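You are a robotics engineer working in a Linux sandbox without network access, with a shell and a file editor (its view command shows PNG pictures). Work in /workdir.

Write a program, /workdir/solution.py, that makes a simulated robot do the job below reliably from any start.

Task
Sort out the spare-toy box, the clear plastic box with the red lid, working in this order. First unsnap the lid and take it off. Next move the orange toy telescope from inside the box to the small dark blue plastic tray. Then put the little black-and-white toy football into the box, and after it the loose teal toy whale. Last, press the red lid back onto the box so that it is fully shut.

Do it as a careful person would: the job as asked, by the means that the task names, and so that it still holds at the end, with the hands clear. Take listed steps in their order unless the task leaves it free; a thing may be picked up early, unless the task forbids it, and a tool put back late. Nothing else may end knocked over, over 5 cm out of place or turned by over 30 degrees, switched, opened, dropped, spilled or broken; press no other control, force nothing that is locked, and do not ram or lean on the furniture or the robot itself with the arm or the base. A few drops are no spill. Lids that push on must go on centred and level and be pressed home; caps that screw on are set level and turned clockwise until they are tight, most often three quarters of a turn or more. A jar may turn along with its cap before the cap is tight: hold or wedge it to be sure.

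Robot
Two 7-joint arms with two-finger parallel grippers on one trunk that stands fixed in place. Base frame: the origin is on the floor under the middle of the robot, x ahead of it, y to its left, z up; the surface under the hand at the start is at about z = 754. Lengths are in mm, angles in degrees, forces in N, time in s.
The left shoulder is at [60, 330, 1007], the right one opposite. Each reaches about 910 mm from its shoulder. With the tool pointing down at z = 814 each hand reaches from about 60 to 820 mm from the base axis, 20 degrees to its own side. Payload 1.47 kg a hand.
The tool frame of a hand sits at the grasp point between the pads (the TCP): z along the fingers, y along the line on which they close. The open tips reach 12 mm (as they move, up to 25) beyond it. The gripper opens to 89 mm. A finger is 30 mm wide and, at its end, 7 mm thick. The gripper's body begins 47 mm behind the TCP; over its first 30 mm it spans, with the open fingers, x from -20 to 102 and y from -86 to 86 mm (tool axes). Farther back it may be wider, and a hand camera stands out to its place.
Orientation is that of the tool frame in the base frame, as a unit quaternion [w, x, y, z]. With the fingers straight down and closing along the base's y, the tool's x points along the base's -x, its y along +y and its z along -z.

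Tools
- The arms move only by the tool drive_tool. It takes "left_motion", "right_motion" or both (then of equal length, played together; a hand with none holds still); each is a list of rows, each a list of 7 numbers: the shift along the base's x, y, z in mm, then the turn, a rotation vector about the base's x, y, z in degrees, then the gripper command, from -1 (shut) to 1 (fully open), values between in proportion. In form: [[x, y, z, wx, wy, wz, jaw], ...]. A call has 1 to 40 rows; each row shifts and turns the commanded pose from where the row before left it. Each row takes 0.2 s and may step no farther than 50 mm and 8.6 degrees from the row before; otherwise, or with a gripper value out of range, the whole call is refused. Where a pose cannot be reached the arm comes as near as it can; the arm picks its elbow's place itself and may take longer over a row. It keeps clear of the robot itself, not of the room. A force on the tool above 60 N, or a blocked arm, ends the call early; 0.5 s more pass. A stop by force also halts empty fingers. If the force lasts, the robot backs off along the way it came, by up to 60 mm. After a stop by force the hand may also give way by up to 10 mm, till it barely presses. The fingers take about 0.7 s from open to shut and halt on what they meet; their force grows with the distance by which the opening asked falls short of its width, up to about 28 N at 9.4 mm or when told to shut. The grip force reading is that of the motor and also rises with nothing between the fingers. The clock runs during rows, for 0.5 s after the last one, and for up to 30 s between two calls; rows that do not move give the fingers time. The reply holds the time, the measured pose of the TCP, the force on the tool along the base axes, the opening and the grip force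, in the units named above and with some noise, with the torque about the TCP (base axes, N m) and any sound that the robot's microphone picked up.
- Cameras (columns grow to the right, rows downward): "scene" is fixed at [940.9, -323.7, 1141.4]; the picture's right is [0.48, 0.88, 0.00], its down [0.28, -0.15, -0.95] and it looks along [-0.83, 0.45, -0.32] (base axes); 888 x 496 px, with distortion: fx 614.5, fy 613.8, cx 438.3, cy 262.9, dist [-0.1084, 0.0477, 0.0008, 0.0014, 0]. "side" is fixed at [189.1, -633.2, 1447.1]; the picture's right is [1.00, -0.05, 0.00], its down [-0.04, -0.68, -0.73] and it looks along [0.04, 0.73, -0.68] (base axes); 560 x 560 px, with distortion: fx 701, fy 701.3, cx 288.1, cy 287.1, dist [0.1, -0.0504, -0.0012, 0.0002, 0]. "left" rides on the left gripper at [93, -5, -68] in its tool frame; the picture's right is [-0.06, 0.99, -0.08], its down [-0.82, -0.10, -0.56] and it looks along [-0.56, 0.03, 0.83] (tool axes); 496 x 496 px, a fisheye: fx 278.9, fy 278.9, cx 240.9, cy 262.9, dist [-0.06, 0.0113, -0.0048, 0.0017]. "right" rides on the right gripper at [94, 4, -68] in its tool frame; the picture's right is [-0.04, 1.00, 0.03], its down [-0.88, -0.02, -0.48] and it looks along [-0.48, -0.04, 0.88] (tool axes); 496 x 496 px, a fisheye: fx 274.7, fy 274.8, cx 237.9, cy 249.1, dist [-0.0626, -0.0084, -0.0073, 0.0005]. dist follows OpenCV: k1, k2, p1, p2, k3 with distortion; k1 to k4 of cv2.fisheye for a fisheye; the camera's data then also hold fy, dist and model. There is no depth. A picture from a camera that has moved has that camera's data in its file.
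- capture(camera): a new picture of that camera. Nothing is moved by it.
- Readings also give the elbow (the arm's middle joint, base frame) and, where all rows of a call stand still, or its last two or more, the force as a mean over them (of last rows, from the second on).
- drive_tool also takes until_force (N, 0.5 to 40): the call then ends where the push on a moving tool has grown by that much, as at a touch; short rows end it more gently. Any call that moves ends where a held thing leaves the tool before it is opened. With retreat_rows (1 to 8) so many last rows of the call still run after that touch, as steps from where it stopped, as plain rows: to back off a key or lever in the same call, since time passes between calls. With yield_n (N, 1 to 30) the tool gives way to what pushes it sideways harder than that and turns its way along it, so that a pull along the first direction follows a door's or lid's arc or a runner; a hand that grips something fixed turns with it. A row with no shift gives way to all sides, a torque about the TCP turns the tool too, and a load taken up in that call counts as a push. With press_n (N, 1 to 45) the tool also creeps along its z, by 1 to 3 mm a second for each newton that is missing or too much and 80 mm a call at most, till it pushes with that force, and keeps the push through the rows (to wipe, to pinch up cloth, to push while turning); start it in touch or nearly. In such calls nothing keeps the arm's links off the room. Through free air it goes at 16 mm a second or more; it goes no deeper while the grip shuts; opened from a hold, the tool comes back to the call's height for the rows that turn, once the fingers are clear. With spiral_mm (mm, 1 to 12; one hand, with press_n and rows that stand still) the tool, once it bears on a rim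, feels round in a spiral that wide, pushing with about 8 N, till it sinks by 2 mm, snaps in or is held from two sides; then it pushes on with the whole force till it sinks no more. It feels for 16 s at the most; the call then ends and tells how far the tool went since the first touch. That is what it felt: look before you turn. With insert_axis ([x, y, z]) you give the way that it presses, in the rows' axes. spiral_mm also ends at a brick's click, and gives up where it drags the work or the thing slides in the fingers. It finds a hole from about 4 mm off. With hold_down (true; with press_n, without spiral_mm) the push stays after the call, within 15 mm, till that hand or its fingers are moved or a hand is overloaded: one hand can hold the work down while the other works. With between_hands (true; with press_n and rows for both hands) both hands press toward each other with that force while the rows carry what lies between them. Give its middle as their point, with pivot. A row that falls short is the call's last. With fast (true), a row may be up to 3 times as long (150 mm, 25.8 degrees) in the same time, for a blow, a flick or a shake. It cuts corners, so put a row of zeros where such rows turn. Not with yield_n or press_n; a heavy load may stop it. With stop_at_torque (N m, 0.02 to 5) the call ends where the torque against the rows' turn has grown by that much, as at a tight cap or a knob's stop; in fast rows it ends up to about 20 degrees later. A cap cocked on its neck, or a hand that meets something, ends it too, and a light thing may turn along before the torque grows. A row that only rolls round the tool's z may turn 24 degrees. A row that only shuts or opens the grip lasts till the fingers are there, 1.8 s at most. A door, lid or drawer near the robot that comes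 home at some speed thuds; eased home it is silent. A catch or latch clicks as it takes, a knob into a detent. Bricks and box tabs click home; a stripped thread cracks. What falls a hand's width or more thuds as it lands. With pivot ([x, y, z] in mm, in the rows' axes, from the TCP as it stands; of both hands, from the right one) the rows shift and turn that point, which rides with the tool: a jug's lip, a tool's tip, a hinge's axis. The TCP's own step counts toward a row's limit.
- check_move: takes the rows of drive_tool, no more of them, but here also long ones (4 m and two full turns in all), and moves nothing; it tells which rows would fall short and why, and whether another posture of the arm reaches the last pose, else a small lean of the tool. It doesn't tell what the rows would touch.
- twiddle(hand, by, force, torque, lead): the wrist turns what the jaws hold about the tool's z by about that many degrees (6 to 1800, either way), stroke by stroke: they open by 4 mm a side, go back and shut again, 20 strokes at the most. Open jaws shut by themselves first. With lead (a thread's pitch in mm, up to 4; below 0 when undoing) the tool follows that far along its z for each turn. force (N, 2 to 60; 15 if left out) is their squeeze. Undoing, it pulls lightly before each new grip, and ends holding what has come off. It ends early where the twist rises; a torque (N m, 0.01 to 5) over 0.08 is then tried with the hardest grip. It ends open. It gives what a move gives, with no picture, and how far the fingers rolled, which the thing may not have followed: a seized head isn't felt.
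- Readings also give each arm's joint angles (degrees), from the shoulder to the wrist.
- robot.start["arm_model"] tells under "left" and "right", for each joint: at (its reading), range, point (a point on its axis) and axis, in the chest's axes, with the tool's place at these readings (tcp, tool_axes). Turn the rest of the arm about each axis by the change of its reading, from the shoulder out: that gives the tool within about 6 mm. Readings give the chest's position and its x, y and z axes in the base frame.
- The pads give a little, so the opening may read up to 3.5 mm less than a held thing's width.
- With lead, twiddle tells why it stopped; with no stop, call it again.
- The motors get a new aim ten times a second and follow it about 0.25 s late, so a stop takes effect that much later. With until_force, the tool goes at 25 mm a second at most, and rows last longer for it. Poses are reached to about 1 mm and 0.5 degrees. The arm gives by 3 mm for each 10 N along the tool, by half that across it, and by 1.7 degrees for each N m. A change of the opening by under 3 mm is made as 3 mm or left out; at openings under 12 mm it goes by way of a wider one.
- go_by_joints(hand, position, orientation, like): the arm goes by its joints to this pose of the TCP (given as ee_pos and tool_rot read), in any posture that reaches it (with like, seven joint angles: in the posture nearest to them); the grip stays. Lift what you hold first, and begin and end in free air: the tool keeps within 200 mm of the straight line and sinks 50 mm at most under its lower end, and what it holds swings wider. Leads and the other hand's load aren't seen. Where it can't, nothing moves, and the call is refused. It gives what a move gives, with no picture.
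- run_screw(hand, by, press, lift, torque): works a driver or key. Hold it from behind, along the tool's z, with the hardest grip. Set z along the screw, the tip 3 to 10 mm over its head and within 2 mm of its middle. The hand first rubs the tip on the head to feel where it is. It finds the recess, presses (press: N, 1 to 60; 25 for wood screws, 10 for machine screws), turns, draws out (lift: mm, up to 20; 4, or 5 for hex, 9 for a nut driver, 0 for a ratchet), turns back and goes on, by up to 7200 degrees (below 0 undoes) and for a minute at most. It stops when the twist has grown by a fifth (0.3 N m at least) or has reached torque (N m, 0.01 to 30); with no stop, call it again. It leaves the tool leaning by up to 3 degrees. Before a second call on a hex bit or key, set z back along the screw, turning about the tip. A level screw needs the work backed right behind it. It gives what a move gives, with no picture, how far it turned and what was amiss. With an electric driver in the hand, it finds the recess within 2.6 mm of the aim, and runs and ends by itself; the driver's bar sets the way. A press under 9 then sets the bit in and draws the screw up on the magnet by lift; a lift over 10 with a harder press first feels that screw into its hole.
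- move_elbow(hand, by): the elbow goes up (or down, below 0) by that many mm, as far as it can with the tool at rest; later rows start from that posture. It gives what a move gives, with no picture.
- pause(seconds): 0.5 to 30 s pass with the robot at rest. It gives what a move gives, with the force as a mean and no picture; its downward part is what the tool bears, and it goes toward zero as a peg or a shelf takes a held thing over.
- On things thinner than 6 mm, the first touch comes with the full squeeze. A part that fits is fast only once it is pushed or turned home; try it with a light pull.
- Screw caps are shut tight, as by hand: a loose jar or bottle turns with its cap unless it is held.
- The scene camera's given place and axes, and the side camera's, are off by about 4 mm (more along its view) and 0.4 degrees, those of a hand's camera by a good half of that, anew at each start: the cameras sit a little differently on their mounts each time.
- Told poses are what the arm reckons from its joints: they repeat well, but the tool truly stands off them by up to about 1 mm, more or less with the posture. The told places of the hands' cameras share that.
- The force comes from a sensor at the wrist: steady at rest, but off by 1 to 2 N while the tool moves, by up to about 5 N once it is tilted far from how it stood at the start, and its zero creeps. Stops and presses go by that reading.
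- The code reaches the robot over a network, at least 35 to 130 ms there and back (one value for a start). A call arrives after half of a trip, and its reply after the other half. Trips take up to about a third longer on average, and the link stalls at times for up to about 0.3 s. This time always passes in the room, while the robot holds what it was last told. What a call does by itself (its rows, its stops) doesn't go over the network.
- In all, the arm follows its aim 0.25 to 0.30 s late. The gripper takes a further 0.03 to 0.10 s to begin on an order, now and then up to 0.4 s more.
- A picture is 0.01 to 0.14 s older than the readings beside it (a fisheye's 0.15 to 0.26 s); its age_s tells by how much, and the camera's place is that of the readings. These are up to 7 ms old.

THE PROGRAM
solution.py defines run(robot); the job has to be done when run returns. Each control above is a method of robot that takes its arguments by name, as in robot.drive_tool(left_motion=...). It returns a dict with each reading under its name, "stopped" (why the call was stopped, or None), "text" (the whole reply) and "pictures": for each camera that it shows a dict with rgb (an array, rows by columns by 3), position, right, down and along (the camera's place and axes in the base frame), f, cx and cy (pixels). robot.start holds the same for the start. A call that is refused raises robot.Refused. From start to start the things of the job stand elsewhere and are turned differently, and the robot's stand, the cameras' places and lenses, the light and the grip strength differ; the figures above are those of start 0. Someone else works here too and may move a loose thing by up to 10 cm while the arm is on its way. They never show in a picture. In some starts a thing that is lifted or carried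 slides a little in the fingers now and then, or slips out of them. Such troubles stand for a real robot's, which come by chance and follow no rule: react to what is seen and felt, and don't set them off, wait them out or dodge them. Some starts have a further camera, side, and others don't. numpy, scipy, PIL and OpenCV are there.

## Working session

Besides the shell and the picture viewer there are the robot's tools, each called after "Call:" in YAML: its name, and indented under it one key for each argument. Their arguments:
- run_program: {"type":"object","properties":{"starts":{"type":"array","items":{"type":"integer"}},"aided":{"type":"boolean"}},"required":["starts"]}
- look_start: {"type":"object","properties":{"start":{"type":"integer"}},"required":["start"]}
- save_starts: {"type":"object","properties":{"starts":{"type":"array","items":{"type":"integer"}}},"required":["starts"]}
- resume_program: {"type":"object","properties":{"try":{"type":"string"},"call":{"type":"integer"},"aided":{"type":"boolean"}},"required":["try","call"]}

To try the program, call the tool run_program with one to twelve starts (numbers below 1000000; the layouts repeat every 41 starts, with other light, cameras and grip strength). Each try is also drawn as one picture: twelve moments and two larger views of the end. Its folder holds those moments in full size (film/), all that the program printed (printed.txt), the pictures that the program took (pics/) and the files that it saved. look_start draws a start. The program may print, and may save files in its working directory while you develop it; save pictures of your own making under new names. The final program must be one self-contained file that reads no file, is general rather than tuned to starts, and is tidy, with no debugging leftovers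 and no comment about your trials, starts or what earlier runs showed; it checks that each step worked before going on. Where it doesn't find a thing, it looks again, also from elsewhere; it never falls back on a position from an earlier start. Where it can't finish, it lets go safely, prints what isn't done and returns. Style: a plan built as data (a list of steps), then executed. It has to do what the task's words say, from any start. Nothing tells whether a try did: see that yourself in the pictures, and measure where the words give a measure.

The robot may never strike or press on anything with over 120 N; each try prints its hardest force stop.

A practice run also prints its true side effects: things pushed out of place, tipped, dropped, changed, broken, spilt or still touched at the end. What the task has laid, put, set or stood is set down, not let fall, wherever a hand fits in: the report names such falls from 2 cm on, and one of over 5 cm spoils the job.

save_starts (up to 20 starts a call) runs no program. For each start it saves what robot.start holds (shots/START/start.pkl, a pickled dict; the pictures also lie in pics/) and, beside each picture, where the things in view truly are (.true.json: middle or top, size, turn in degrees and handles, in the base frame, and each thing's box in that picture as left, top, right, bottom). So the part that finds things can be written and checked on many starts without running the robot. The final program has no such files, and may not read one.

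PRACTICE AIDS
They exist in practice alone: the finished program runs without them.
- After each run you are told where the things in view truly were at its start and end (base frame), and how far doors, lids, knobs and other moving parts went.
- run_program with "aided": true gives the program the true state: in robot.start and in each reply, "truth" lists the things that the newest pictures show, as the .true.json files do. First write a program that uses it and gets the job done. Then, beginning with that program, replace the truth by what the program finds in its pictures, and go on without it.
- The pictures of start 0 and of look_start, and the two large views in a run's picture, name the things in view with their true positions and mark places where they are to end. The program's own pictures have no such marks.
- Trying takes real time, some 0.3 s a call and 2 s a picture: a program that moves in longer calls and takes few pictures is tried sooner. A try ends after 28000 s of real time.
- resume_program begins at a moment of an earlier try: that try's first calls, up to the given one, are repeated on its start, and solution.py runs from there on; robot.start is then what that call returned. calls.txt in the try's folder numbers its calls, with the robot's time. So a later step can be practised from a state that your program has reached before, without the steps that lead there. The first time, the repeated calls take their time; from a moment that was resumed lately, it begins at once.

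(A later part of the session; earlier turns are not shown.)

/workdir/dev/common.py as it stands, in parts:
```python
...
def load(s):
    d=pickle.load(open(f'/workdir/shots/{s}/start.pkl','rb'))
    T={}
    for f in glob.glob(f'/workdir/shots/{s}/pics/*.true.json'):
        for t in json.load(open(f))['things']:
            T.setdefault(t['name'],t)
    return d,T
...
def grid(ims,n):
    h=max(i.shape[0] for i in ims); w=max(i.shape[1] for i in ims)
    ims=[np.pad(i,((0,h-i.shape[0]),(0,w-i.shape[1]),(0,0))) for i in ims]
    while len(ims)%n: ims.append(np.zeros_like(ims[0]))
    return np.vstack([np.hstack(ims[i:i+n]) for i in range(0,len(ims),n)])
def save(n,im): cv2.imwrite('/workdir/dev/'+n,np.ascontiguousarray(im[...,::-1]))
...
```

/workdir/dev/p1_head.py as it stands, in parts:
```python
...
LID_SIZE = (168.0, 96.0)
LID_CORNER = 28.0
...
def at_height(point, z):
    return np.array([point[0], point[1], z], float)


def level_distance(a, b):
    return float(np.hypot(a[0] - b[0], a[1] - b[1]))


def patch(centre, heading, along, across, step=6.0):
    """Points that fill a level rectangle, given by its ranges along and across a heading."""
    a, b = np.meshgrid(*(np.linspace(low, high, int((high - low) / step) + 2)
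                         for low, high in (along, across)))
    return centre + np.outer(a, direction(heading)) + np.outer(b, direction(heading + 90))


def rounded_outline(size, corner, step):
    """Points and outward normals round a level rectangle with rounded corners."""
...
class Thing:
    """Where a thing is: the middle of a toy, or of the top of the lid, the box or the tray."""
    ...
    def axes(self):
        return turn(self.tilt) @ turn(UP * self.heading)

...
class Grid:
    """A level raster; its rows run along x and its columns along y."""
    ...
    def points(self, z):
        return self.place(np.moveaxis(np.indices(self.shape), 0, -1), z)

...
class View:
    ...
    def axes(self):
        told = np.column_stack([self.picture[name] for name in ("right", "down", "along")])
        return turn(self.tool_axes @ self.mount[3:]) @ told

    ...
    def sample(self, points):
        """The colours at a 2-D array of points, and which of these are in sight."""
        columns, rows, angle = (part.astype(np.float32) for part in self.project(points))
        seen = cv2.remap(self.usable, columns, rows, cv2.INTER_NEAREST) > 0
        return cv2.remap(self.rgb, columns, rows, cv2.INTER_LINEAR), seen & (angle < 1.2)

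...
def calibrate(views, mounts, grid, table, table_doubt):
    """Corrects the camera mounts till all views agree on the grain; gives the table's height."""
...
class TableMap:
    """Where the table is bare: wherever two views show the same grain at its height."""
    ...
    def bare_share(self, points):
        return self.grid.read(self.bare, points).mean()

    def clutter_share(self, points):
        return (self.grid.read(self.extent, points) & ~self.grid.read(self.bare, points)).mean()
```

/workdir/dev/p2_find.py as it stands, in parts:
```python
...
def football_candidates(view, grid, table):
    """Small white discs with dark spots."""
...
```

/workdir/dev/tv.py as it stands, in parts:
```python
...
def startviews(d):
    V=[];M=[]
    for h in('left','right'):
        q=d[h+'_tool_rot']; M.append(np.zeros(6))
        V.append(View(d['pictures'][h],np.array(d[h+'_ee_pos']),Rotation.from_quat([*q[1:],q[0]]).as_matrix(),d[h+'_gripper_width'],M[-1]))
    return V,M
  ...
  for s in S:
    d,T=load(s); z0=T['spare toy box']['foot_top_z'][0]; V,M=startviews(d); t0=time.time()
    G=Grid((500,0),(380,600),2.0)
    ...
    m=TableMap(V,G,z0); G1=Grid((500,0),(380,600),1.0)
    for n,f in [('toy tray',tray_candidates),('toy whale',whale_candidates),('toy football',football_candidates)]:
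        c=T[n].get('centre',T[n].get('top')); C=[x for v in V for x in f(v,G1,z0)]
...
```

View /workdir/dev/a.png

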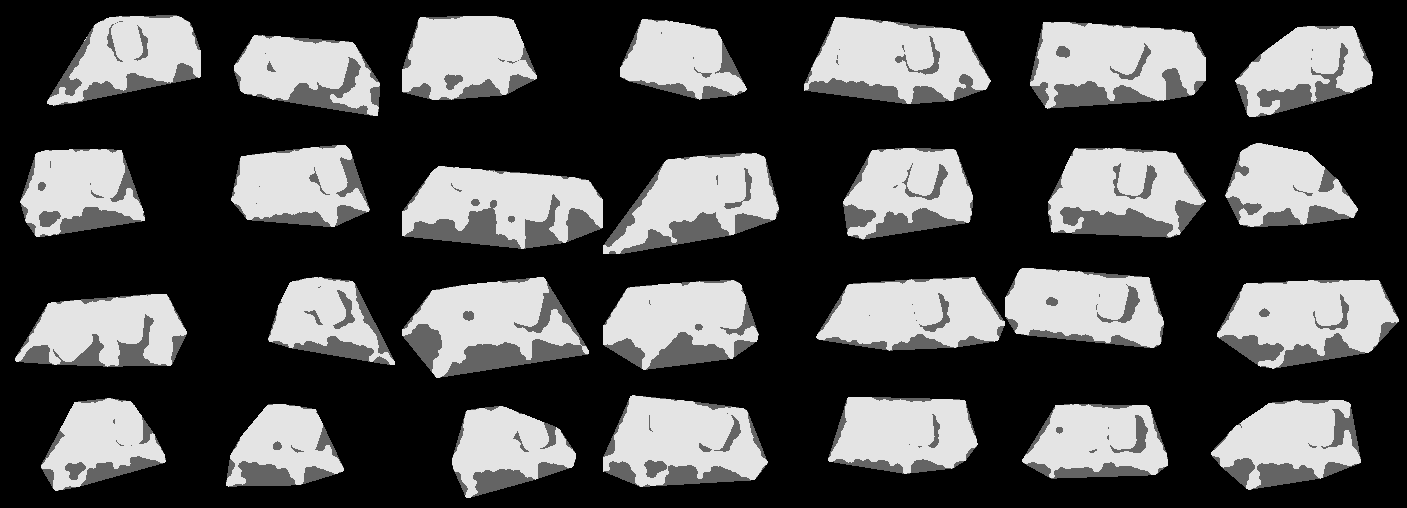

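```bash
cd /workdir/dev; cat > t2.py <<'E'
from tv import *
import common
ims=[];st=[]
for s in S:
    d,T=load(s); z0=T['spare toy box']['foot_top_z'][0]; V,M=startviews(d)
    G=Grid((500,0),(380,600),2.0); calibrate(V,M,G,z0,.3); m=TableMap(V,G,z0); G1=Grid((500,0),(380,600),1.0)
    c=T['toy football']['centre']; C=[(x,v) for v in V for x in football_candidates(v,G1,z0) if level_distance(x.centre,c)>15]
    for x,v in C:
        P=patch(x.centre,0,(-50,50),(-50,50)); x.score*=(1-m.clutter_share(P))**2*min(1,m.bare_share(P)/.4)
    x,v=max(C,key=lambda x:x[0].score)
    ims.append(v.sample(Grid(x.centre,29.9,.6).points(x.centre[2]))[0].astype('uint8'))
    if s in (1,2,8,12,14,15,16,24):
        P,N=rounded_outline(LID_SIZE,LID_CORNER,.7); t=Thing(at_height(T['lid']['centre'],z0+65),T['lid']['yaw'],LID_SIZE)
        st.append(V[0].sample(t.centre+(P[None]+np.arange(-15,15,.3)[:,None,None]*N[None])@t.axes.T)[0].astype('uint8'))
save('a.png',common.grid([common.grid(st,2),common.grid(ims,14)],1)[:600])
E
python3 t2.py
```

```text
(no output)
```

View /workdir/dev/a.png

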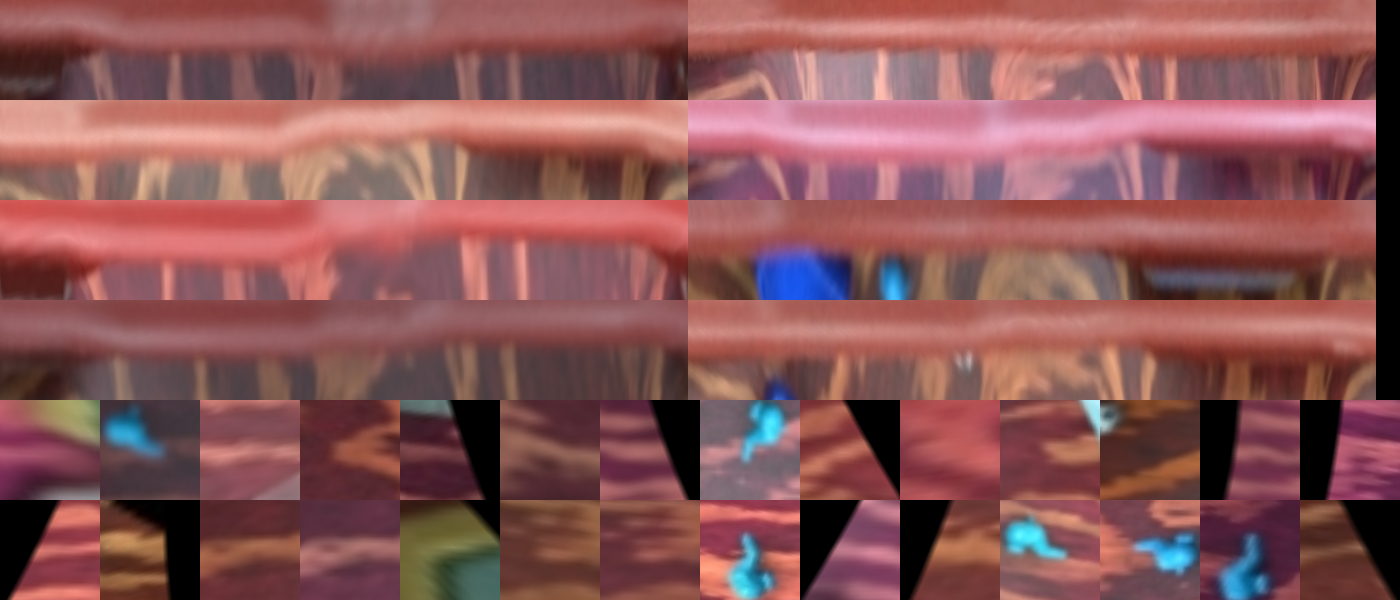

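```bash
cd /workdir/dev && ls -la && cat p1_head.py
```

```text
total 1468
drwxr-xr-x 2 agent agent   4096 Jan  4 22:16 .
drwxr-xr-x 7 agent agent   4096 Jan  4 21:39 ..
-rw-r--r-- 1 agent agent 818036 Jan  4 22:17 a.png
-rw-r--r-- 1 agent agent 585330 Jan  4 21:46 b.png
-rw-r--r-- 1 agent agent   2606 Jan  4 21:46 common.py
-rw-r--r-- 1 agent agent   1078 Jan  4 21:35 e1.py
-rw-r--r-- 1 agent agent    551 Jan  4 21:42 e2.py
-rw-r--r-- 1 agent agent    931 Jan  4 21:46 e3.py
-rw-r--r-- 1 agent agent   1989 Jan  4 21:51 e4.py
-rw-r--r-- 1 agent agent    720 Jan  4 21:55 e5.py
-rw-r--r-- 1 agent agent    670 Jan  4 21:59 e6.py
-rw-r--r-- 1 agent agent    932 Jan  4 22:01 e7.py
-rw-r--r-- 1 agent agent   1293 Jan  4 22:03 e8.py
-rw-r--r-- 1 agent agent   1669 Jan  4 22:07 e9.py
-rwxr-xr-x 1 agent agent    143 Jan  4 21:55 lg
-rw-r--r-- 1 agent agent   3931 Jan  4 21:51 lib0.py
-rw-r--r-- 1 agent agent  13234 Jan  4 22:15 p1_head.py
-rw-r--r-- 1 agent agent  10840 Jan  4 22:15 p2_find.py
-rw-r--r-- 1 agent agent    488 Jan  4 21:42 sh.py
-rw-r--r-- 1 agent agent    976 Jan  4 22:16 t2.py
-rw-r--r-- 1 agent agent   1950 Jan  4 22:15 tv.py
"""Sorts out the spare-toy box: lid off, telescope out, football and whale in, lid on.

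The lid is wider than the jaws open, so the left hand pinches its raised rim while the right
hand holds the box by its narrow end. The right hand then moves the toys. Things are found with
the hand cameras, and heights by touch. Lengths are in mm, angles in degrees, forces in N.
"""
import itertools
from dataclasses import dataclass, field, replace

import cv2
import numpy as np
from scipy import ndimage
from scipy.optimize import least_squares
from scipy.spatial.transform import Rotation

UP = np.array([0.0, 0.0, 1.0])

FULL_OPENING = 89.0
TIP_REACH = 25.0        # from the TCP to the fingertips where they reach farthest
CAMERA_OFFSET = 95.0    # from the tool's axis to the hand camera
UPRIGHT_REACH = 700.0   # from the shoulder's axis; farther out the tool has to lean
TRAVEL_HEIGHT = 85.0    # fingertips over the table, clear of the box

LID_SIZE = (168.0, 96.0)
LID_CORNER = 28.0
LID_HEIGHT = 17.0
LID_RECESS = 4.0        # the middle of the lid lies this far under its rim
LID_RIM = 12.0          # width of the raised rim
LID_TAB = 10.0          # the tabs hang this far under the lid's skirt
BOX_SIZE = (160.0, 88.0)
BOX_CORNER = 25.0
BOX_HEIGHT = 60.5
SHUT_HEIGHT = 68.0      # of the box with its lid on
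TRAY_HEIGHT = 24.0
FLOOR_HEIGHT = 4.0      # of the floors of the box and the tray


class StepFailed(Exception):
    """A step of the plan cannot be completed."""


# ---------------------------------------------------------------------------------- geometry

def direction(angle):
    """The level unit vector with this heading."""
    return np.array([np.cos(np.radians(angle)), np.sin(np.radians(angle)), 0.0])


def heading_of(vector):
    return float(np.degrees(np.arctan2(vector[1], vector[0])))


def wrap(angle, period=360.0):
    return (angle + period / 2) % period - period / 2


def turn(rotation_vector):
    return Rotation.from_rotvec(rotation_vector, degrees=True).as_matrix()


def turn_between(start, end):
    return Rotation.from_matrix(end @ start.T).as_rotvec(degrees=True)


def at_height(point, z):
    return np.array([point[0], point[1], z], float)


def level_distance(a, b):
    return float(np.hypot(a[0] - b[0], a[1] - b[1]))


def patch(centre, heading, along, across, step=6.0):
    """Points that fill a level rectangle, given by its ranges along and across a heading."""
    a, b = np.meshgrid(*(np.linspace(low, high, int((high - low) / step) + 2)
                         for low, high in (along, across)))
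    return centre + np.outer(a, direction(heading)) + np.outer(b, direction(heading + 90))


def rounded_outline(size, corner, step):
    """Points and outward normals round a level rectangle with rounded corners."""
    half = np.array([size[0] / 2 - corner, size[1] / 2 - corner, 0.0])
    hubs = half * np.array([[1, -1, 0], [1, 1, 0], [-1, 1, 0], [-1, -1, 0], [1, -1, 0]])
    bases, normals = [], []
    for side, (start, end) in enumerate(zip(hubs, hubs[1:])):
        for share in np.arange(0, 1, step / np.linalg.norm(end - start)):
            bases.append(start + share * (end - start))
            normals.append(direction(90 * side))
        for angle in np.arange(0, 90, np.degrees(step / corner)):
            bases.append(end)
            normals.append(direction(90 * side + angle))
    return np.array(bases) + corner * np.array(normals), np.array(normals)


@dataclass
class Thing:
    """Where a thing is: the middle of a toy, or of the top of the lid, the box or the tray."""
    centre: np.ndarray
    heading: float
    size: tuple
    score: float = 1.0
    tilt: np.ndarray = field(default_factory=lambda: np.zeros(3))
    bulk: np.ndarray = field(default_factory=lambda: np.zeros(3))  # from the middle to the grip

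    @property
    def axes(self):
        return turn(self.tilt) @ turn(UP * self.heading)

    def point(self, along=0.0, across=0.0, up=0.0):
        return self.centre + self.axes @ (along, across, up)

    def gap(self, points):
        """Level distance of points from the thing's outline, below zero inside it."""
        corner = min(self.size) / 5
        local = np.abs((points - self.centre) @ turn(UP * self.heading))[..., :2]
        beyond = local - np.array(self.size) / 2 + corner
        return (np.linalg.norm(np.maximum(beyond, 0), axis=-1)
                + np.minimum(beyond.max(axis=-1), 0) - corner)


class Grid:
    """A level raster; its rows run along x and its columns along y."""

    def __init__(self, centre, half_size, step):
        half = np.broadcast_to(half_size, 2)
        self.step = step
        self.corner = np.asarray(centre[:2], float) - half
        self.shape = tuple(int(2 * h / step) + 1 for h in half)

    def place(self, cells, z):
        level = self.corner + np.asarray(cells) * self.step
        return np.concatenate([level, np.full(level.shape[:-1] + (1,), z)], axis=-1)

    def points(self, z):
        return self.place(np.moveaxis(np.indices(self.shape), 0, -1), z)

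    def read(self, raster, points):
        cells = (np.atleast_2d(points)[:, :2] - self.corner) / self.step
        return ndimage.map_coordinates(raster, cells.T, order=0)

    def disc(self, diameter):
        cells = int(diameter / self.step) // 2 * 2 + 1
        return cv2.getStructuringElement(cv2.MORPH_ELLIPSE, (cells, cells))


# ----------------------------------------------------------------------------------- cameras

class View:
    """A picture of a hand camera. `mount` is that camera's correction: a shift and a turn."""

    def __init__(self, picture, tcp, tool_axes, opening, mount):
        self.picture, self.tcp, self.tool_axes, self.mount = picture, tcp, tool_axes, mount
        self.rgb = np.asarray(picture["rgb"], np.float32)
        self.usable = self._unobstructed(opening)

    @property
    def origin(self):
        return np.asarray(self.picture["position"]) + self.tool_axes @ self.mount[:3]

    @property
    def axes(self):
        told = np.column_stack([self.picture[name] for name in ("right", "down", "along")])
        return turn(self.tool_axes @ self.mount[3:]) @ told

    def project(self, points):
        """Columns, rows and angles off the axis (in radians) of points in the base frame."""
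        x, y, z = np.moveaxis((points - self.origin) @ self.axes, -1, 0)
        radius = np.maximum(np.hypot(x, y), 1e-9)
        angle = np.minimum(np.arctan2(radius, z), 1.4)
        lens = self.picture
        scale = angle * np.polyval([*lens["dist"][3::-1], 1.0], angle ** 2) / radius
        return lens["f"] * scale * x + lens["cx"], lens["fy"] * scale * y + lens["cy"], angle

    def sample(self, points):
        """The colours at a 2-D array of points, and which of these are in sight."""
        columns, rows, angle = (part.astype(np.float32) for part in self.project(points))
        seen = cv2.remap(self.usable, columns, rows, cv2.INTER_NEAREST) > 0
        return cv2.remap(self.rgb, columns, rows, cv2.INTER_LINEAR), seen & (angle < 1.2)

    def _unobstructed(self, opening):
        """The pixels inside the lens's circle that the hand's own gripper does not cover."""
        mask = np.zeros(self.rgb.shape[:2], np.uint8)
        lit = cv2.findNonZero((cv2.blur(self.rgb.max(axis=2), (5, 5)) > 25).astype(np.uint8))
        if lit is not None:
            cv2.fillConvexPoly(mask, cv2.convexHull(lit), 1)
        mask = cv2.erode(mask, np.ones((11, 11), np.uint8))
        inner, end = opening / 2 - 2, finger_reach(opening)
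        parts = [((-18, 18), (inner, inner + 16), (end - 45, end + 3)),
                 ((-12, 12), (inner, inner + 32), (end - 65, end - 36)),
                 ((-25, 26), (0, 60), (-62, -44)),
                 ((-10, 10), (0, inner + 46), (-62, -40))]
        for part, side in itertools.product(parts, (1, -1)):
            block = np.array(list(itertools.product(*(np.linspace(*span, 5) for span in part))))
            columns, rows, _ = self.project(self.tcp + block * (1, side, 1) @ self.tool_axes.T)
            hull = cv2.convexHull(np.column_stack([columns, rows]).astype(np.int32))
            cv2.fillConvexPoly(mask, hull, 0)
        return mask


def finger_reach(opening):
    """How far the fingertips stand beyond the TCP; they swing on links as the jaws open."""
    link = 55.0
    return TIP_REACH - link + np.sqrt(link ** 2 - (opening / 2 - 10.0) ** 2)


def blur(image, sigma):
    return cv2.GaussianBlur(np.asarray(image, np.float32), (0, 0), sigma)


def table_grain(view, grid, z):
    """The table's pattern seen from above, and where the view shows the table's colours."""
    colours, seen = view.sample(grid.points(z))
    red, green, blue = np.moveaxis(blur(colours, 1.0), -1, 0)
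    reddish = seen & (red > green) & (red > 0.85 * blue)
    level = np.log(red + 10)
    spread = 6.0 / grid.step
    local_mean = blur(level * reddish, spread) / (blur(reddish, spread) + 1e-3)
    return (level - local_mean) * reddish, reddish


def grain_matches(views, grid, z, search):
    """For pairs of views, the rays (in camera axes) that meet at the same spots of the grain."""
    half, margin = int(22 / grid.step), int(search / grid.step)
    edge = half + margin
    grains = [table_grain(view, grid, z) for view in views]
    for first, second in itertools.combinations(range(len(views)), 2):
        (grain, valid), (other_grain, other_valid) = grains[first], grains[second]
        shared = ndimage.minimum_filter(valid & other_valid, 2 * half + 1)
        cells, other_cells = [], []
        for i, j in itertools.product(*(range(edge, n - edge, 2 * half) for n in grid.shape)):
            if not shared[i, j]:
                continue
            fit = cv2.matchTemplate(other_grain[i - edge:i + edge + 1, j - edge:j + edge + 1],
                                    grain[i - half:i + half + 1, j - half:j + half + 1],
                                    cv2.TM_CCOEFF_NORMED)
            a, b = np.unravel_index(fit.argmax(), fit.shape)
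            if fit[a, b] > 0.8 and 0 < min(a, b) and max(a, b) < 2 * margin:
                cells.append((i, j))
                other_cells.append((i + a - margin + peak_offset(fit[a - 1:a + 2, b]),
                                    j + b - margin + peak_offset(fit[a, b - 1:b + 2])))
        if cells:
            yield [(view, (grid.place(spots, z) - view.origin) @ view.axes)
                   for view, spots in ((views[first], cells), (views[second], other_cells))]


def peak_offset(values):
    """Where a parabola through three samples peaks, counted from the middle one."""
    before, middle, after = values
    return 0.5 * (after - before) / np.maximum(2 * middle - before - after, 1e-6)


def calibrate(views, mounts, grid, table, table_doubt):
    """Corrects the camera mounts till all views agree on the grain; gives the table's height."""
    doubts = np.r_[np.tile([3.0, 3.0, 3.0, 0.3, 0.3, 0.3], len(mounts)), table_doubt]

    def apply(values):
        for mount, part in zip(mounts, values[:-1].reshape(-1, 6)):
            mount[:] = part
        return table + values[-1]

    def on_table(view, rays, z):
        rays, origin = rays @ view.axes.T, view.origin
        return origin[:2] + rays[:, :2] * (z - origin[2]) / rays[:, 2:]

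    def misfit(values, matches):
        z = apply(values)
        apart = np.concatenate([(on_table(*a, z) - on_table(*b, z)).ravel() for a, b in matches])
        return np.r_[np.sign(apart) * np.sqrt(np.log1p(apart ** 2)), values / doubts]

    values = np.r_[np.concatenate(mounts), 0.0]
    for search in (30.0, 8.0):
        matches = list(grain_matches(views, grid, apply(values), search))
        if matches:
            values = least_squares(misfit, values, x_scale=doubts, args=(matches,)).x
    return apply(values)


class TableMap:
    """Where the table is bare: wherever two views show the same grain at its height."""

    def __init__(self, views, grid, z):
        self.grid = grid
        bare = np.zeros(grid.shape, bool)
        spread = 8.0 / grid.step
        grains = [table_grain(view, grid, z) for view in views]
        for (a, a_valid), (b, b_valid) in itertools.combinations(grains, 2):
            power = np.sqrt(blur(a * a, spread) * blur(b * b, spread))
            bare |= a_valid & b_valid & (blur(a * b, spread) > 0.8 * power + 1e-4)
        bare = cv2.morphologyEx(bare.astype(np.uint8), cv2.MORPH_OPEN, grid.disc(30))
        bare = cv2.morphologyEx(bare, cv2.MORPH_CLOSE, grid.disc(40))
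        labels, _ = ndimage.label(bare)
        if not labels.any():
            raise StepFailed("the table is not in sight")
        self.bare = labels == 1 + np.bincount(labels.ravel())[1:].argmax()
        hull = cv2.convexHull(cv2.findNonZero(self.bare.astype(np.uint8)))
        self.extent = cv2.fillConvexPoly(np.zeros_like(bare), hull, 1) > 0

    def exempt(self, thing):
        """Leaves out a thing whose place is kept track of by itself."""
        self.bare |= self.extent & (thing.gap(self.grid.points(0.0)) < 35)

    def bare_share(self, points):
        return self.grid.read(self.bare, points).mean()

    def clutter_share(self, points):
        return (self.grid.read(self.extent, points) & ~self.grid.read(self.bare, points)).mean()
```

```bash
cd /workdir/dev && cat p2_find.py && cat tv.py && cat common.py
```

```text
# ---------------------------------------------------------------------------- finding things

def paleness(colours):
    """Rises from the red table to the milky plastic of the box."""
    return colours[..., 1:2] + 0.3 * colours[..., 2:3] - 0.8 * colours[..., 0:1]


def search_outline(view, grid, z, size, corner, clear):
    """The best place for the level outline of the clear box, or else of the plain red lid."""
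    colours, seen = view.sample(grid.points(z))
    colours = blur(colours, 0.8)
    seen = ndimage.binary_erosion(seen, iterations=2)
    slope_x, slope_y = np.gradient(paleness(colours) if clear else colours, axis=(0, 1))
    edges = []
    for cos, sin, _ in map(direction, np.arange(0, 360, 15)):
        outward = slope_x * cos + slope_y * sin
        across = -outward[..., 0] if clear else np.linalg.norm(outward, axis=2)
        along = np.linalg.norm(slope_y * cos - slope_x * sin, axis=2)
        edges.append((across - along) / (np.abs(across) + along + 4) * seen)
    roughness = blur(np.sqrt((slope_x ** 2 + slope_y ** 2).sum(axis=2)), 1.5)
    plain_red = seen * (colours[..., 0] > 1.1 * colours[..., 1]) / (1 + (roughness / 4) ** 2)

    pad = int(max(size) / grid.step)
    edges = [np.pad(edge.astype(np.float32), pad) for edge in edges]
    plain_red = np.pad(plain_red, pad)

    def shifted(raster, offset):
        i, j = np.rint(offset[:2] / grid.step).astype(int) + pad
        return raster[i:i + grid.shape[0], j:j + grid.shape[1]]

    points, normals = rounded_outline(size, corner, 10.0)
    best = None
    for heading in np.arange(-90.0, 90.0, 3.0):
        axes = turn(UP * heading)
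        score = sum(shifted(edges[round((heading + heading_of(normal)) / 15) % 24], axes @ point)
                    for point, normal in zip(points, normals)) / len(points)
        if not clear:
            inside = patch(np.zeros(3), heading, (-55, 55), (-20, 20), 25.0)
            score *= 0.4 + 0.6 * sum(shifted(plain_red, point) for point in inside) / len(inside)
        cell = np.unravel_index(score.argmax(), score.shape)
        if best is None or score[cell] > best.score:
            best = Thing(grid.place(cell, z), heading, size, float(score[cell]))
    return best


def fit_outline(view, thing, corner, clear, loose=False):
    """Fits an outline to the edges in a view. A loose thing may also lie higher, or tilted.

    The score of the result is the share of the outline that lies on an edge.
    """
    upper, lower = (1.0, 4.0) if clear else (3.0, LID_HEIGHT)
    outline, normals = rounded_outline(thing.size, corner, 3.0)
    doubts = np.array([30.0, 30.0, 30.0, 30.0] + [10.0 if loose else 0.01] * 2)

    def moved(change):
        return replace(thing, centre=thing.centre + change[:3], heading=thing.heading + change[3],
                       tilt=thing.tilt + (change[4], change[5], 0.0))

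    def misses(change, silhouette, planes):
        pose = moved(change)
        return ((pose.centre + silhouette @ pose.axes.T - view.origin) * planes).sum(axis=1)

    def misfit(change, silhouette, planes):
        miss = misses(change, silhouette, planes) / 0.6
        return np.r_[np.sign(miss) * np.sqrt(np.log1p(miss ** 2)), change / doubts]

    change = np.zeros(6)
    for search in (7.0, 4.0, 3.0, 3.0):
        pose = moved(change)
        facing = (((view.origin - pose.centre) @ pose.axes - outline) * normals).sum(axis=1) > 0
        silhouette = outline - np.outer(np.where(facing, lower, upper), UP)
        points, outward = pose.centre + silhouette @ pose.axes.T, normals @ pose.axes.T
        offsets = np.arange(-search, search + 0.1, 0.25)
        colours, seen = view.sample(points[:, None] + offsets[:, None] * outward[:, None])
        slope = ndimage.gaussian_filter1d(colours, 2.0, axis=1, order=1, mode="nearest")
        strength = -paleness(slope)[..., 0] if clear else np.linalg.norm(slope, axis=2)
        strength = ndimage.uniform_filter1d(np.sqrt(strength.clip(0)), 5, axis=0, mode="wrap")
        found = offsets[(strength * (1 - 0.3 * (offsets / search) ** 2)).argmax(axis=1)]
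        planes = np.cross(points + found[:, None] * outward - view.origin,
                          np.cross(pose.axes[:, 2], outward))
        planes /= np.linalg.norm(planes, axis=1, keepdims=True)
        in_sight = seen.all(axis=1)
        evidence = (silhouette[in_sight], planes[in_sight])
        change = least_squares(misfit, change, x_scale=doubts, args=evidence).x
    on_edge = np.abs(misses(change, *evidence)) < 0.7
    return replace(moved(change), score=float(on_edge.sum() / len(outline)))


def along_sight(view, thing, z):
    """The thing moved along the line of sight to a known height."""
    scale = (z - view.origin[2]) / (thing.centre[2] - view.origin[2])
    return replace(thing, centre=view.origin + scale * (thing.centre - view.origin),
                   size=tuple(scale * side for side in thing.size))


def blobs(mask, grid, z, areas):
    """The connected parts of a mask with an area in a range, each with its cells."""
    labels, _ = ndimage.label(mask)
    for label, window in enumerate(ndimage.find_objects(labels), 1):
        cells = np.argwhere(labels[window] == label) + [part.start for part in window]
        if areas[0] < len(cells) * grid.step ** 2 < areas[1]:
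            middle, sides, angle = cv2.minAreaRect(cells.astype(np.float32))
            heading = wrap(angle if sides[0] >= sides[1] else angle + 90, 180)
            size = tuple((side + 1) * grid.step for side in sorted(sides, reverse=True))
            yield Thing(grid.place(middle, z), heading, size), cells


def blue_shades(view, grid, z):
    """Where a view is strongly bluish, and the hue there: 0 for pure blue, 1 for cyan."""
    colours, seen = view.sample(grid.points(z))
    red, green, blue = np.moveaxis(blur(colours, 0.7), -1, 0)
    return seen & (blue > 1.35 * red + 15), (green - red) / np.maximum(blue - red, 1)


def closeness(value, ideal, tolerance):
    return float(np.exp(-0.5 * ((value - ideal) / tolerance) ** 2))


def tray_candidates(view, grid, table):
    """Deep blue, filled rectangles."""
    z = table + TRAY_HEIGHT
    bluish, hue = blue_shades(view, grid, z)
    mask = ndimage.binary_fill_holes(bluish & (hue < 0.55)).astype(np.uint8)
    mask = cv2.morphologyEx(mask, cv2.MORPH_OPEN, grid.disc(12))
    for tray, cells in blobs(mask, grid, z, (6000, 20000)):
        filled = len(cells) * grid.step ** 2 / np.prod(tray.size)
        yield replace(tray, score=closeness(filled, 1, 0.12) * closeness(tray.size[0], 150, 25)
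                      * closeness(tray.size[1], 88, 18))


def whale_candidates(view, grid, table):
    """Teal patches of the whale's size; the grip is at the thickest part."""
    z = table + 8
    bluish, hue = blue_shades(view, grid, z)
    mask = ndimage.binary_fill_holes(bluish & (hue > 0.5) & (hue < 1.1))
    depth = ndimage.distance_transform_edt(mask)
    for whale, cells in blobs(mask, grid, z, (150, 1100)):
        index = tuple(cells.T)
        body = grid.place(np.average(cells, axis=0, weights=depth[index] ** 3), z)
        long_axis = np.linalg.eigh(np.cov(cells.T))[1][:, 1]
        score = (closeness(np.median(hue[index]), 0.76, 0.16) * closeness(whale.size[0], 39, 10)
                 * closeness(depth[index].max() * grid.step, 8.5, 2.5))
        yield replace(whale, heading=heading_of(long_axis), bulk=body - whale.centre, score=score)


def football_candidates(view, grid, table):
    """Small white discs with dark spots."""
    diameter = 17.0
    z = table + diameter / 2 + 1
    colours, seen = view.sample(grid.points(z))
    red, green, blue = np.moveaxis(colours, -1, 0)
    white = np.minimum(np.minimum(green, blue), 1.2 * red) - 0.7 * (red - green).clip(0)
    white = white.clip(1) * seen
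    filled = cv2.morphologyEx(white, cv2.MORPH_CLOSE, grid.disc(9))
    solid = cv2.morphologyEx(filled, cv2.MORPH_OPEN, grid.disc(9))
    ground = cv2.morphologyEx(filled, cv2.MORPH_OPEN, grid.disc(27))
    standout = blur((solid - ground) / (solid + 20), 3 / grid.step)
    peaks = (standout > 0.1) & (standout == cv2.dilate(standout, grid.disc(diameter)))
    for cell in np.argwhere(peaks):
        around = patch(grid.place(cell, z), 0, (-13, 13), (-13, 13), grid.step)
        level = grid.read(filled, around)
        inside = around[level > (solid[tuple(cell)] + ground[tuple(cell)]) / 2]
        if len(inside) < 20:
            continue
        centre = inside.mean(axis=0)
        narrow, wide = 4 * np.sqrt(np.linalg.eigvalsh(np.cov(inside[:, :2].T)).clip(0))
        core = around[np.linalg.norm(around - centre, axis=1) < 6.5]
        dark, median, bright = np.percentile(grid.read(white, core), (4, 60, 90)) + 1
        ring = centre + diameter * np.array([direction(a) for a in range(0, 360, 10)])
        outside = np.percentile(grid.read(filled, ring), 75)
        score = (closeness(narrow, 16, 3.5) * closeness(wide, 18, 5)
                 * np.clip((1 - dark / bright) / 0.45, 0, 1)
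                 * np.clip((1 - outside / median) / 0.3, 0, 1))
        yield Thing(centre, 0.0, (diameter, diameter), float(score))


def telescope_candidates(view, grid, table):
    """Orange bars with a green band; the grip is on the barrel beside the band."""
    z = table + FLOOR_HEIGHT + 10
    colours, seen = view.sample(grid.points(z))
    red, green, blue = np.moveaxis(blur(colours, 0.7), -1, 0)
    orange = seen * (red > 1.05 * green) * ((green - blue) / (green + 20)).clip(0)
    banded = seen & (green > 1.15 * red + 5) & (green > 1.1 * blue)
    for band, _ in blobs(banded, grid, z, (50, 450)):
        around = patch(band.centre, 0, (-14, 14), (-14, 14), grid.step)
        level = np.percentile(grid.read(orange, around), 85)
        close = np.linalg.norm(grid.points(z) - band.centre, axis=2) < 48
        mask = (close & (banded | (orange > max(0.6 * level, 0.1)))).astype(np.uint8)
        mask = cv2.morphologyEx(mask, cv2.MORPH_CLOSE, grid.disc(5))

        def bar_fit(pose):
            heading, shift = pose
            middle = band.centre + shift * direction(heading)
            inner = patch(middle, heading, (-32, 32), (-5, 5), 2.0)
            flanks = patch(middle, heading, (-30, 30), (-15, 15), 2.0)[[*range(32), *range(-32, 0)]]
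            return grid.read(mask, inner).mean() - 0.5 * grid.read(mask, flanks).mean()

        poses = np.array(list(itertools.product(np.arange(-90, 90, 4.0), np.arange(-9, 10, 1.5))))
        fits = np.array([bar_fit(pose) for pose in poses])
        best = poses[fits.argmax()]
        alike = (fits > fits.max() - 0.04) & (np.abs(poses[:, 0] - best[0]) < 20)
        heading, shift = poses[alike].mean(axis=0)
        yield Thing(band.centre + shift * direction(heading), heading, (66.0, 21.0),
                    float(fits.max()), bulk=6.0 * np.sign(shift) * direction(heading))


from common import *
import time,sys
exec(open('p1_head.py').read()+open('p2_find.py').read())
np.set_printoptions(precision=1,suppress=True,linewidth=200)
def startviews(d):
    V=[];M=[]
    for h in('left','right'):
        q=d[h+'_tool_rot']; M.append(np.zeros(6))
        V.append(View(d['pictures'][h],np.array(d[h+'_ee_pos']),Rotation.from_quat([*q[1:],q[0]]).as_matrix(),d[h+'_gripper_width'],M[-1]))
    return V,M
if __name__=='__main__':
  import common
  ims=[]
  for s in S:
    d,T=load(s); z0=T['spare toy box']['foot_top_z'][0]; V,M=startviews(d); t0=time.time()
    G=Grid((500,0),(380,600),2.0)
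    z=calibrate(V,M,G,754.,10.); zz=calibrate(V,M,G,z0,.3); t1=time.time()
    l=search_outline(V[0],G,z0+65,LID_SIZE,LID_CORNER,False); sc=l.score; l.centre[2]+=3
    l=along_sight(V[0],fit_outline(V[0],l,LID_CORNER,False),z0+68); t2=time.time()
    o=f"{s} dz {z-z0:.1f} lid {l.centre[:2]-T['lid']['centre'][:2]} {wrap(l.heading-T['lid']['yaw'],180):.1f} {np.array(l.size)} {sc:.2f} {l.score:.2f} |"
    m=TableMap(V,G,z0); G1=Grid((500,0),(380,600),1.0)
    for n,f in [('toy tray',tray_candidates),('toy whale',whale_candidates),('toy football',football_candidates)]:
        c=T[n].get('centre',T[n].get('top')); C=[x for v in V for x in f(v,G1,z0)]
        if n=='toy tray': m.exempt(l); m.exempt(max(C,key=lambda x:x.score))
        else:
            for x in C:
                P=patch(x.centre,0,(-50,50),(-50,50)); x.score*=(1-m.clutter_share(P))**2*min(1,m.bare_share(P)/.4)
        good=[x for x in C if level_distance(x.centre,c)<15]; bad=[x.score for x in C if level_distance(x.centre,c)>=15]
        g=max(good,key=lambda x:x.score) if good else None
        o+=f" {g.score:.2f}/{max(bad,default=0):.2f} e{level_distance(g.centre,c):.0f}" if g else ' NONE'
    print(o); ims.append((m.bare*128+m.extent*100).astype('uint8')[::3,::3,None].repeat(3,2))
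  print(t1-t0,t2-t1,time.time()-t2)
  save('a.png',common.grid(ims,7))
import pickle, json, glob, numpy as np, cv2
def load(s):
    d=pickle.load(open(f'/workdir/shots/{s}/start.pkl','rb'))
    T={}
    for f in glob.glob(f'/workdir/shots/{s}/pics/*.true.json'):
        for t in json.load(open(f))['things']:
            T.setdefault(t['name'],t)
    return d,T
S=[s for s in range(30) if s not in (23,27)]
def grid(ims,n):
    h=max(i.shape[0] for i in ims); w=max(i.shape[1] for i in ims)
    ims=[np.pad(i,((0,h-i.shape[0]),(0,w-i.shape[1]),(0,0))) for i in ims]
    while len(ims)%n: ims.append(np.zeros_like(ims[0]))
    return np.vstack([np.hstack(ims[i:i+n]) for i in range(0,len(ims),n)])
def save(n,im): cv2.imwrite('/workdir/dev/'+n,np.ascontiguousarray(im[...,::-1]))
def project(p,P):
    d=np.asarray(P,float)-p['position']
    x,y,z=d@p['right'],d@p['down'],d@p['along']
    k=p['dist']
    if p['model']=='fisheye':
        r=np.hypot(x,y); t=np.arctan2(r,z); t2=t*t
        s=t*(1+t2*(k[0]+t2*(k[1]+t2*(k[2]+t2*k[3]))))/np.maximum(r,1e-9)
        u,v=x*s,y*s; ok=t<1.15
    else:
        x=x/z;y=y/z;r2=x*x+y*y
        s=1+r2*(k[0]+r2*(k[1]+r2*k[4]))
        u=x*s+2*k[2]*x*y+k[3]*(r2+2*x*x); v=y*s+k[2]*(r2+2*y*y)+2*k[3]*x*y; ok=(z>0)&(r2<1.2)
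    u=p['f']*u+p['cx']; v=p['fy']*v+p['cy']
    return np.where(ok,u,-1e3),np.where(ok,v,-1e3)
def ortho(p,z,x0,x1,y0,y1,res):
    X,Y=np.meshgrid(np.arange(x0,x1,res),np.arange(y0,y1,res),indexing='ij')
    u,v=project(p,np.stack([X,Y,np.full(X.shape,z,float)],-1))
    return cv2.remap(p['rgb'],u.astype('f'),v.astype('f'),cv2.INTER_CUBIC)
def pic(f):
    p=json.load(open(f[:-4]+'.json'))
    p={k:(np.array(v) if isinstance(v,list) else v) for k,v in p.items()}
    p['rgb']=cv2.imread(f)[...,::-1].copy(); return p
def ray(p,u,v):
    K=np.array([[p['f'],0,p['cx']],[0,p['fy'],p['cy']],[0,0,1.]])
    pts=np.array([[[u,v]]],float)
    n=(cv2.fisheye.undistortPoints(pts,K,np.array(p['dist'],float)) if p['model']=='fisheye' else cv2.undistortPoints(pts,K,np.array(p['dist'],float)))[0,0]
    d=n[0]*p['right']+n[1]*p['down']+p['along']; return d/np.linalg.norm(d)
def onz(p,u,v,z):
    d=ray(p,u,v); return p['position']+d*(z-p['position'][2])/d[2]
def plane(p,o,a,b,ra,rb,res):
    A,B=np.meshgrid(np.arange(*ra,res),np.arange(*rb,res))
    u,v=project(p,np.array(o)+A[...,None]*a+B[...,None]*b)
    im=cv2.remap(p['rgb'],u.astype('f'),v.astype('f'),cv2.INTER_CUBIC)
    for x in range(int(np.ceil(ra[0]/10))*10,ra[1],10):
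        for y in range(int(np.ceil(rb[0]/10))*10,rb[1],10):
            cv2.circle(im,(int((x-ra[0])/res),int((y-rb[0])/res)),2 if x%50==0 and y%50==0 else 0,(0,255,0),-1)
    return im
```

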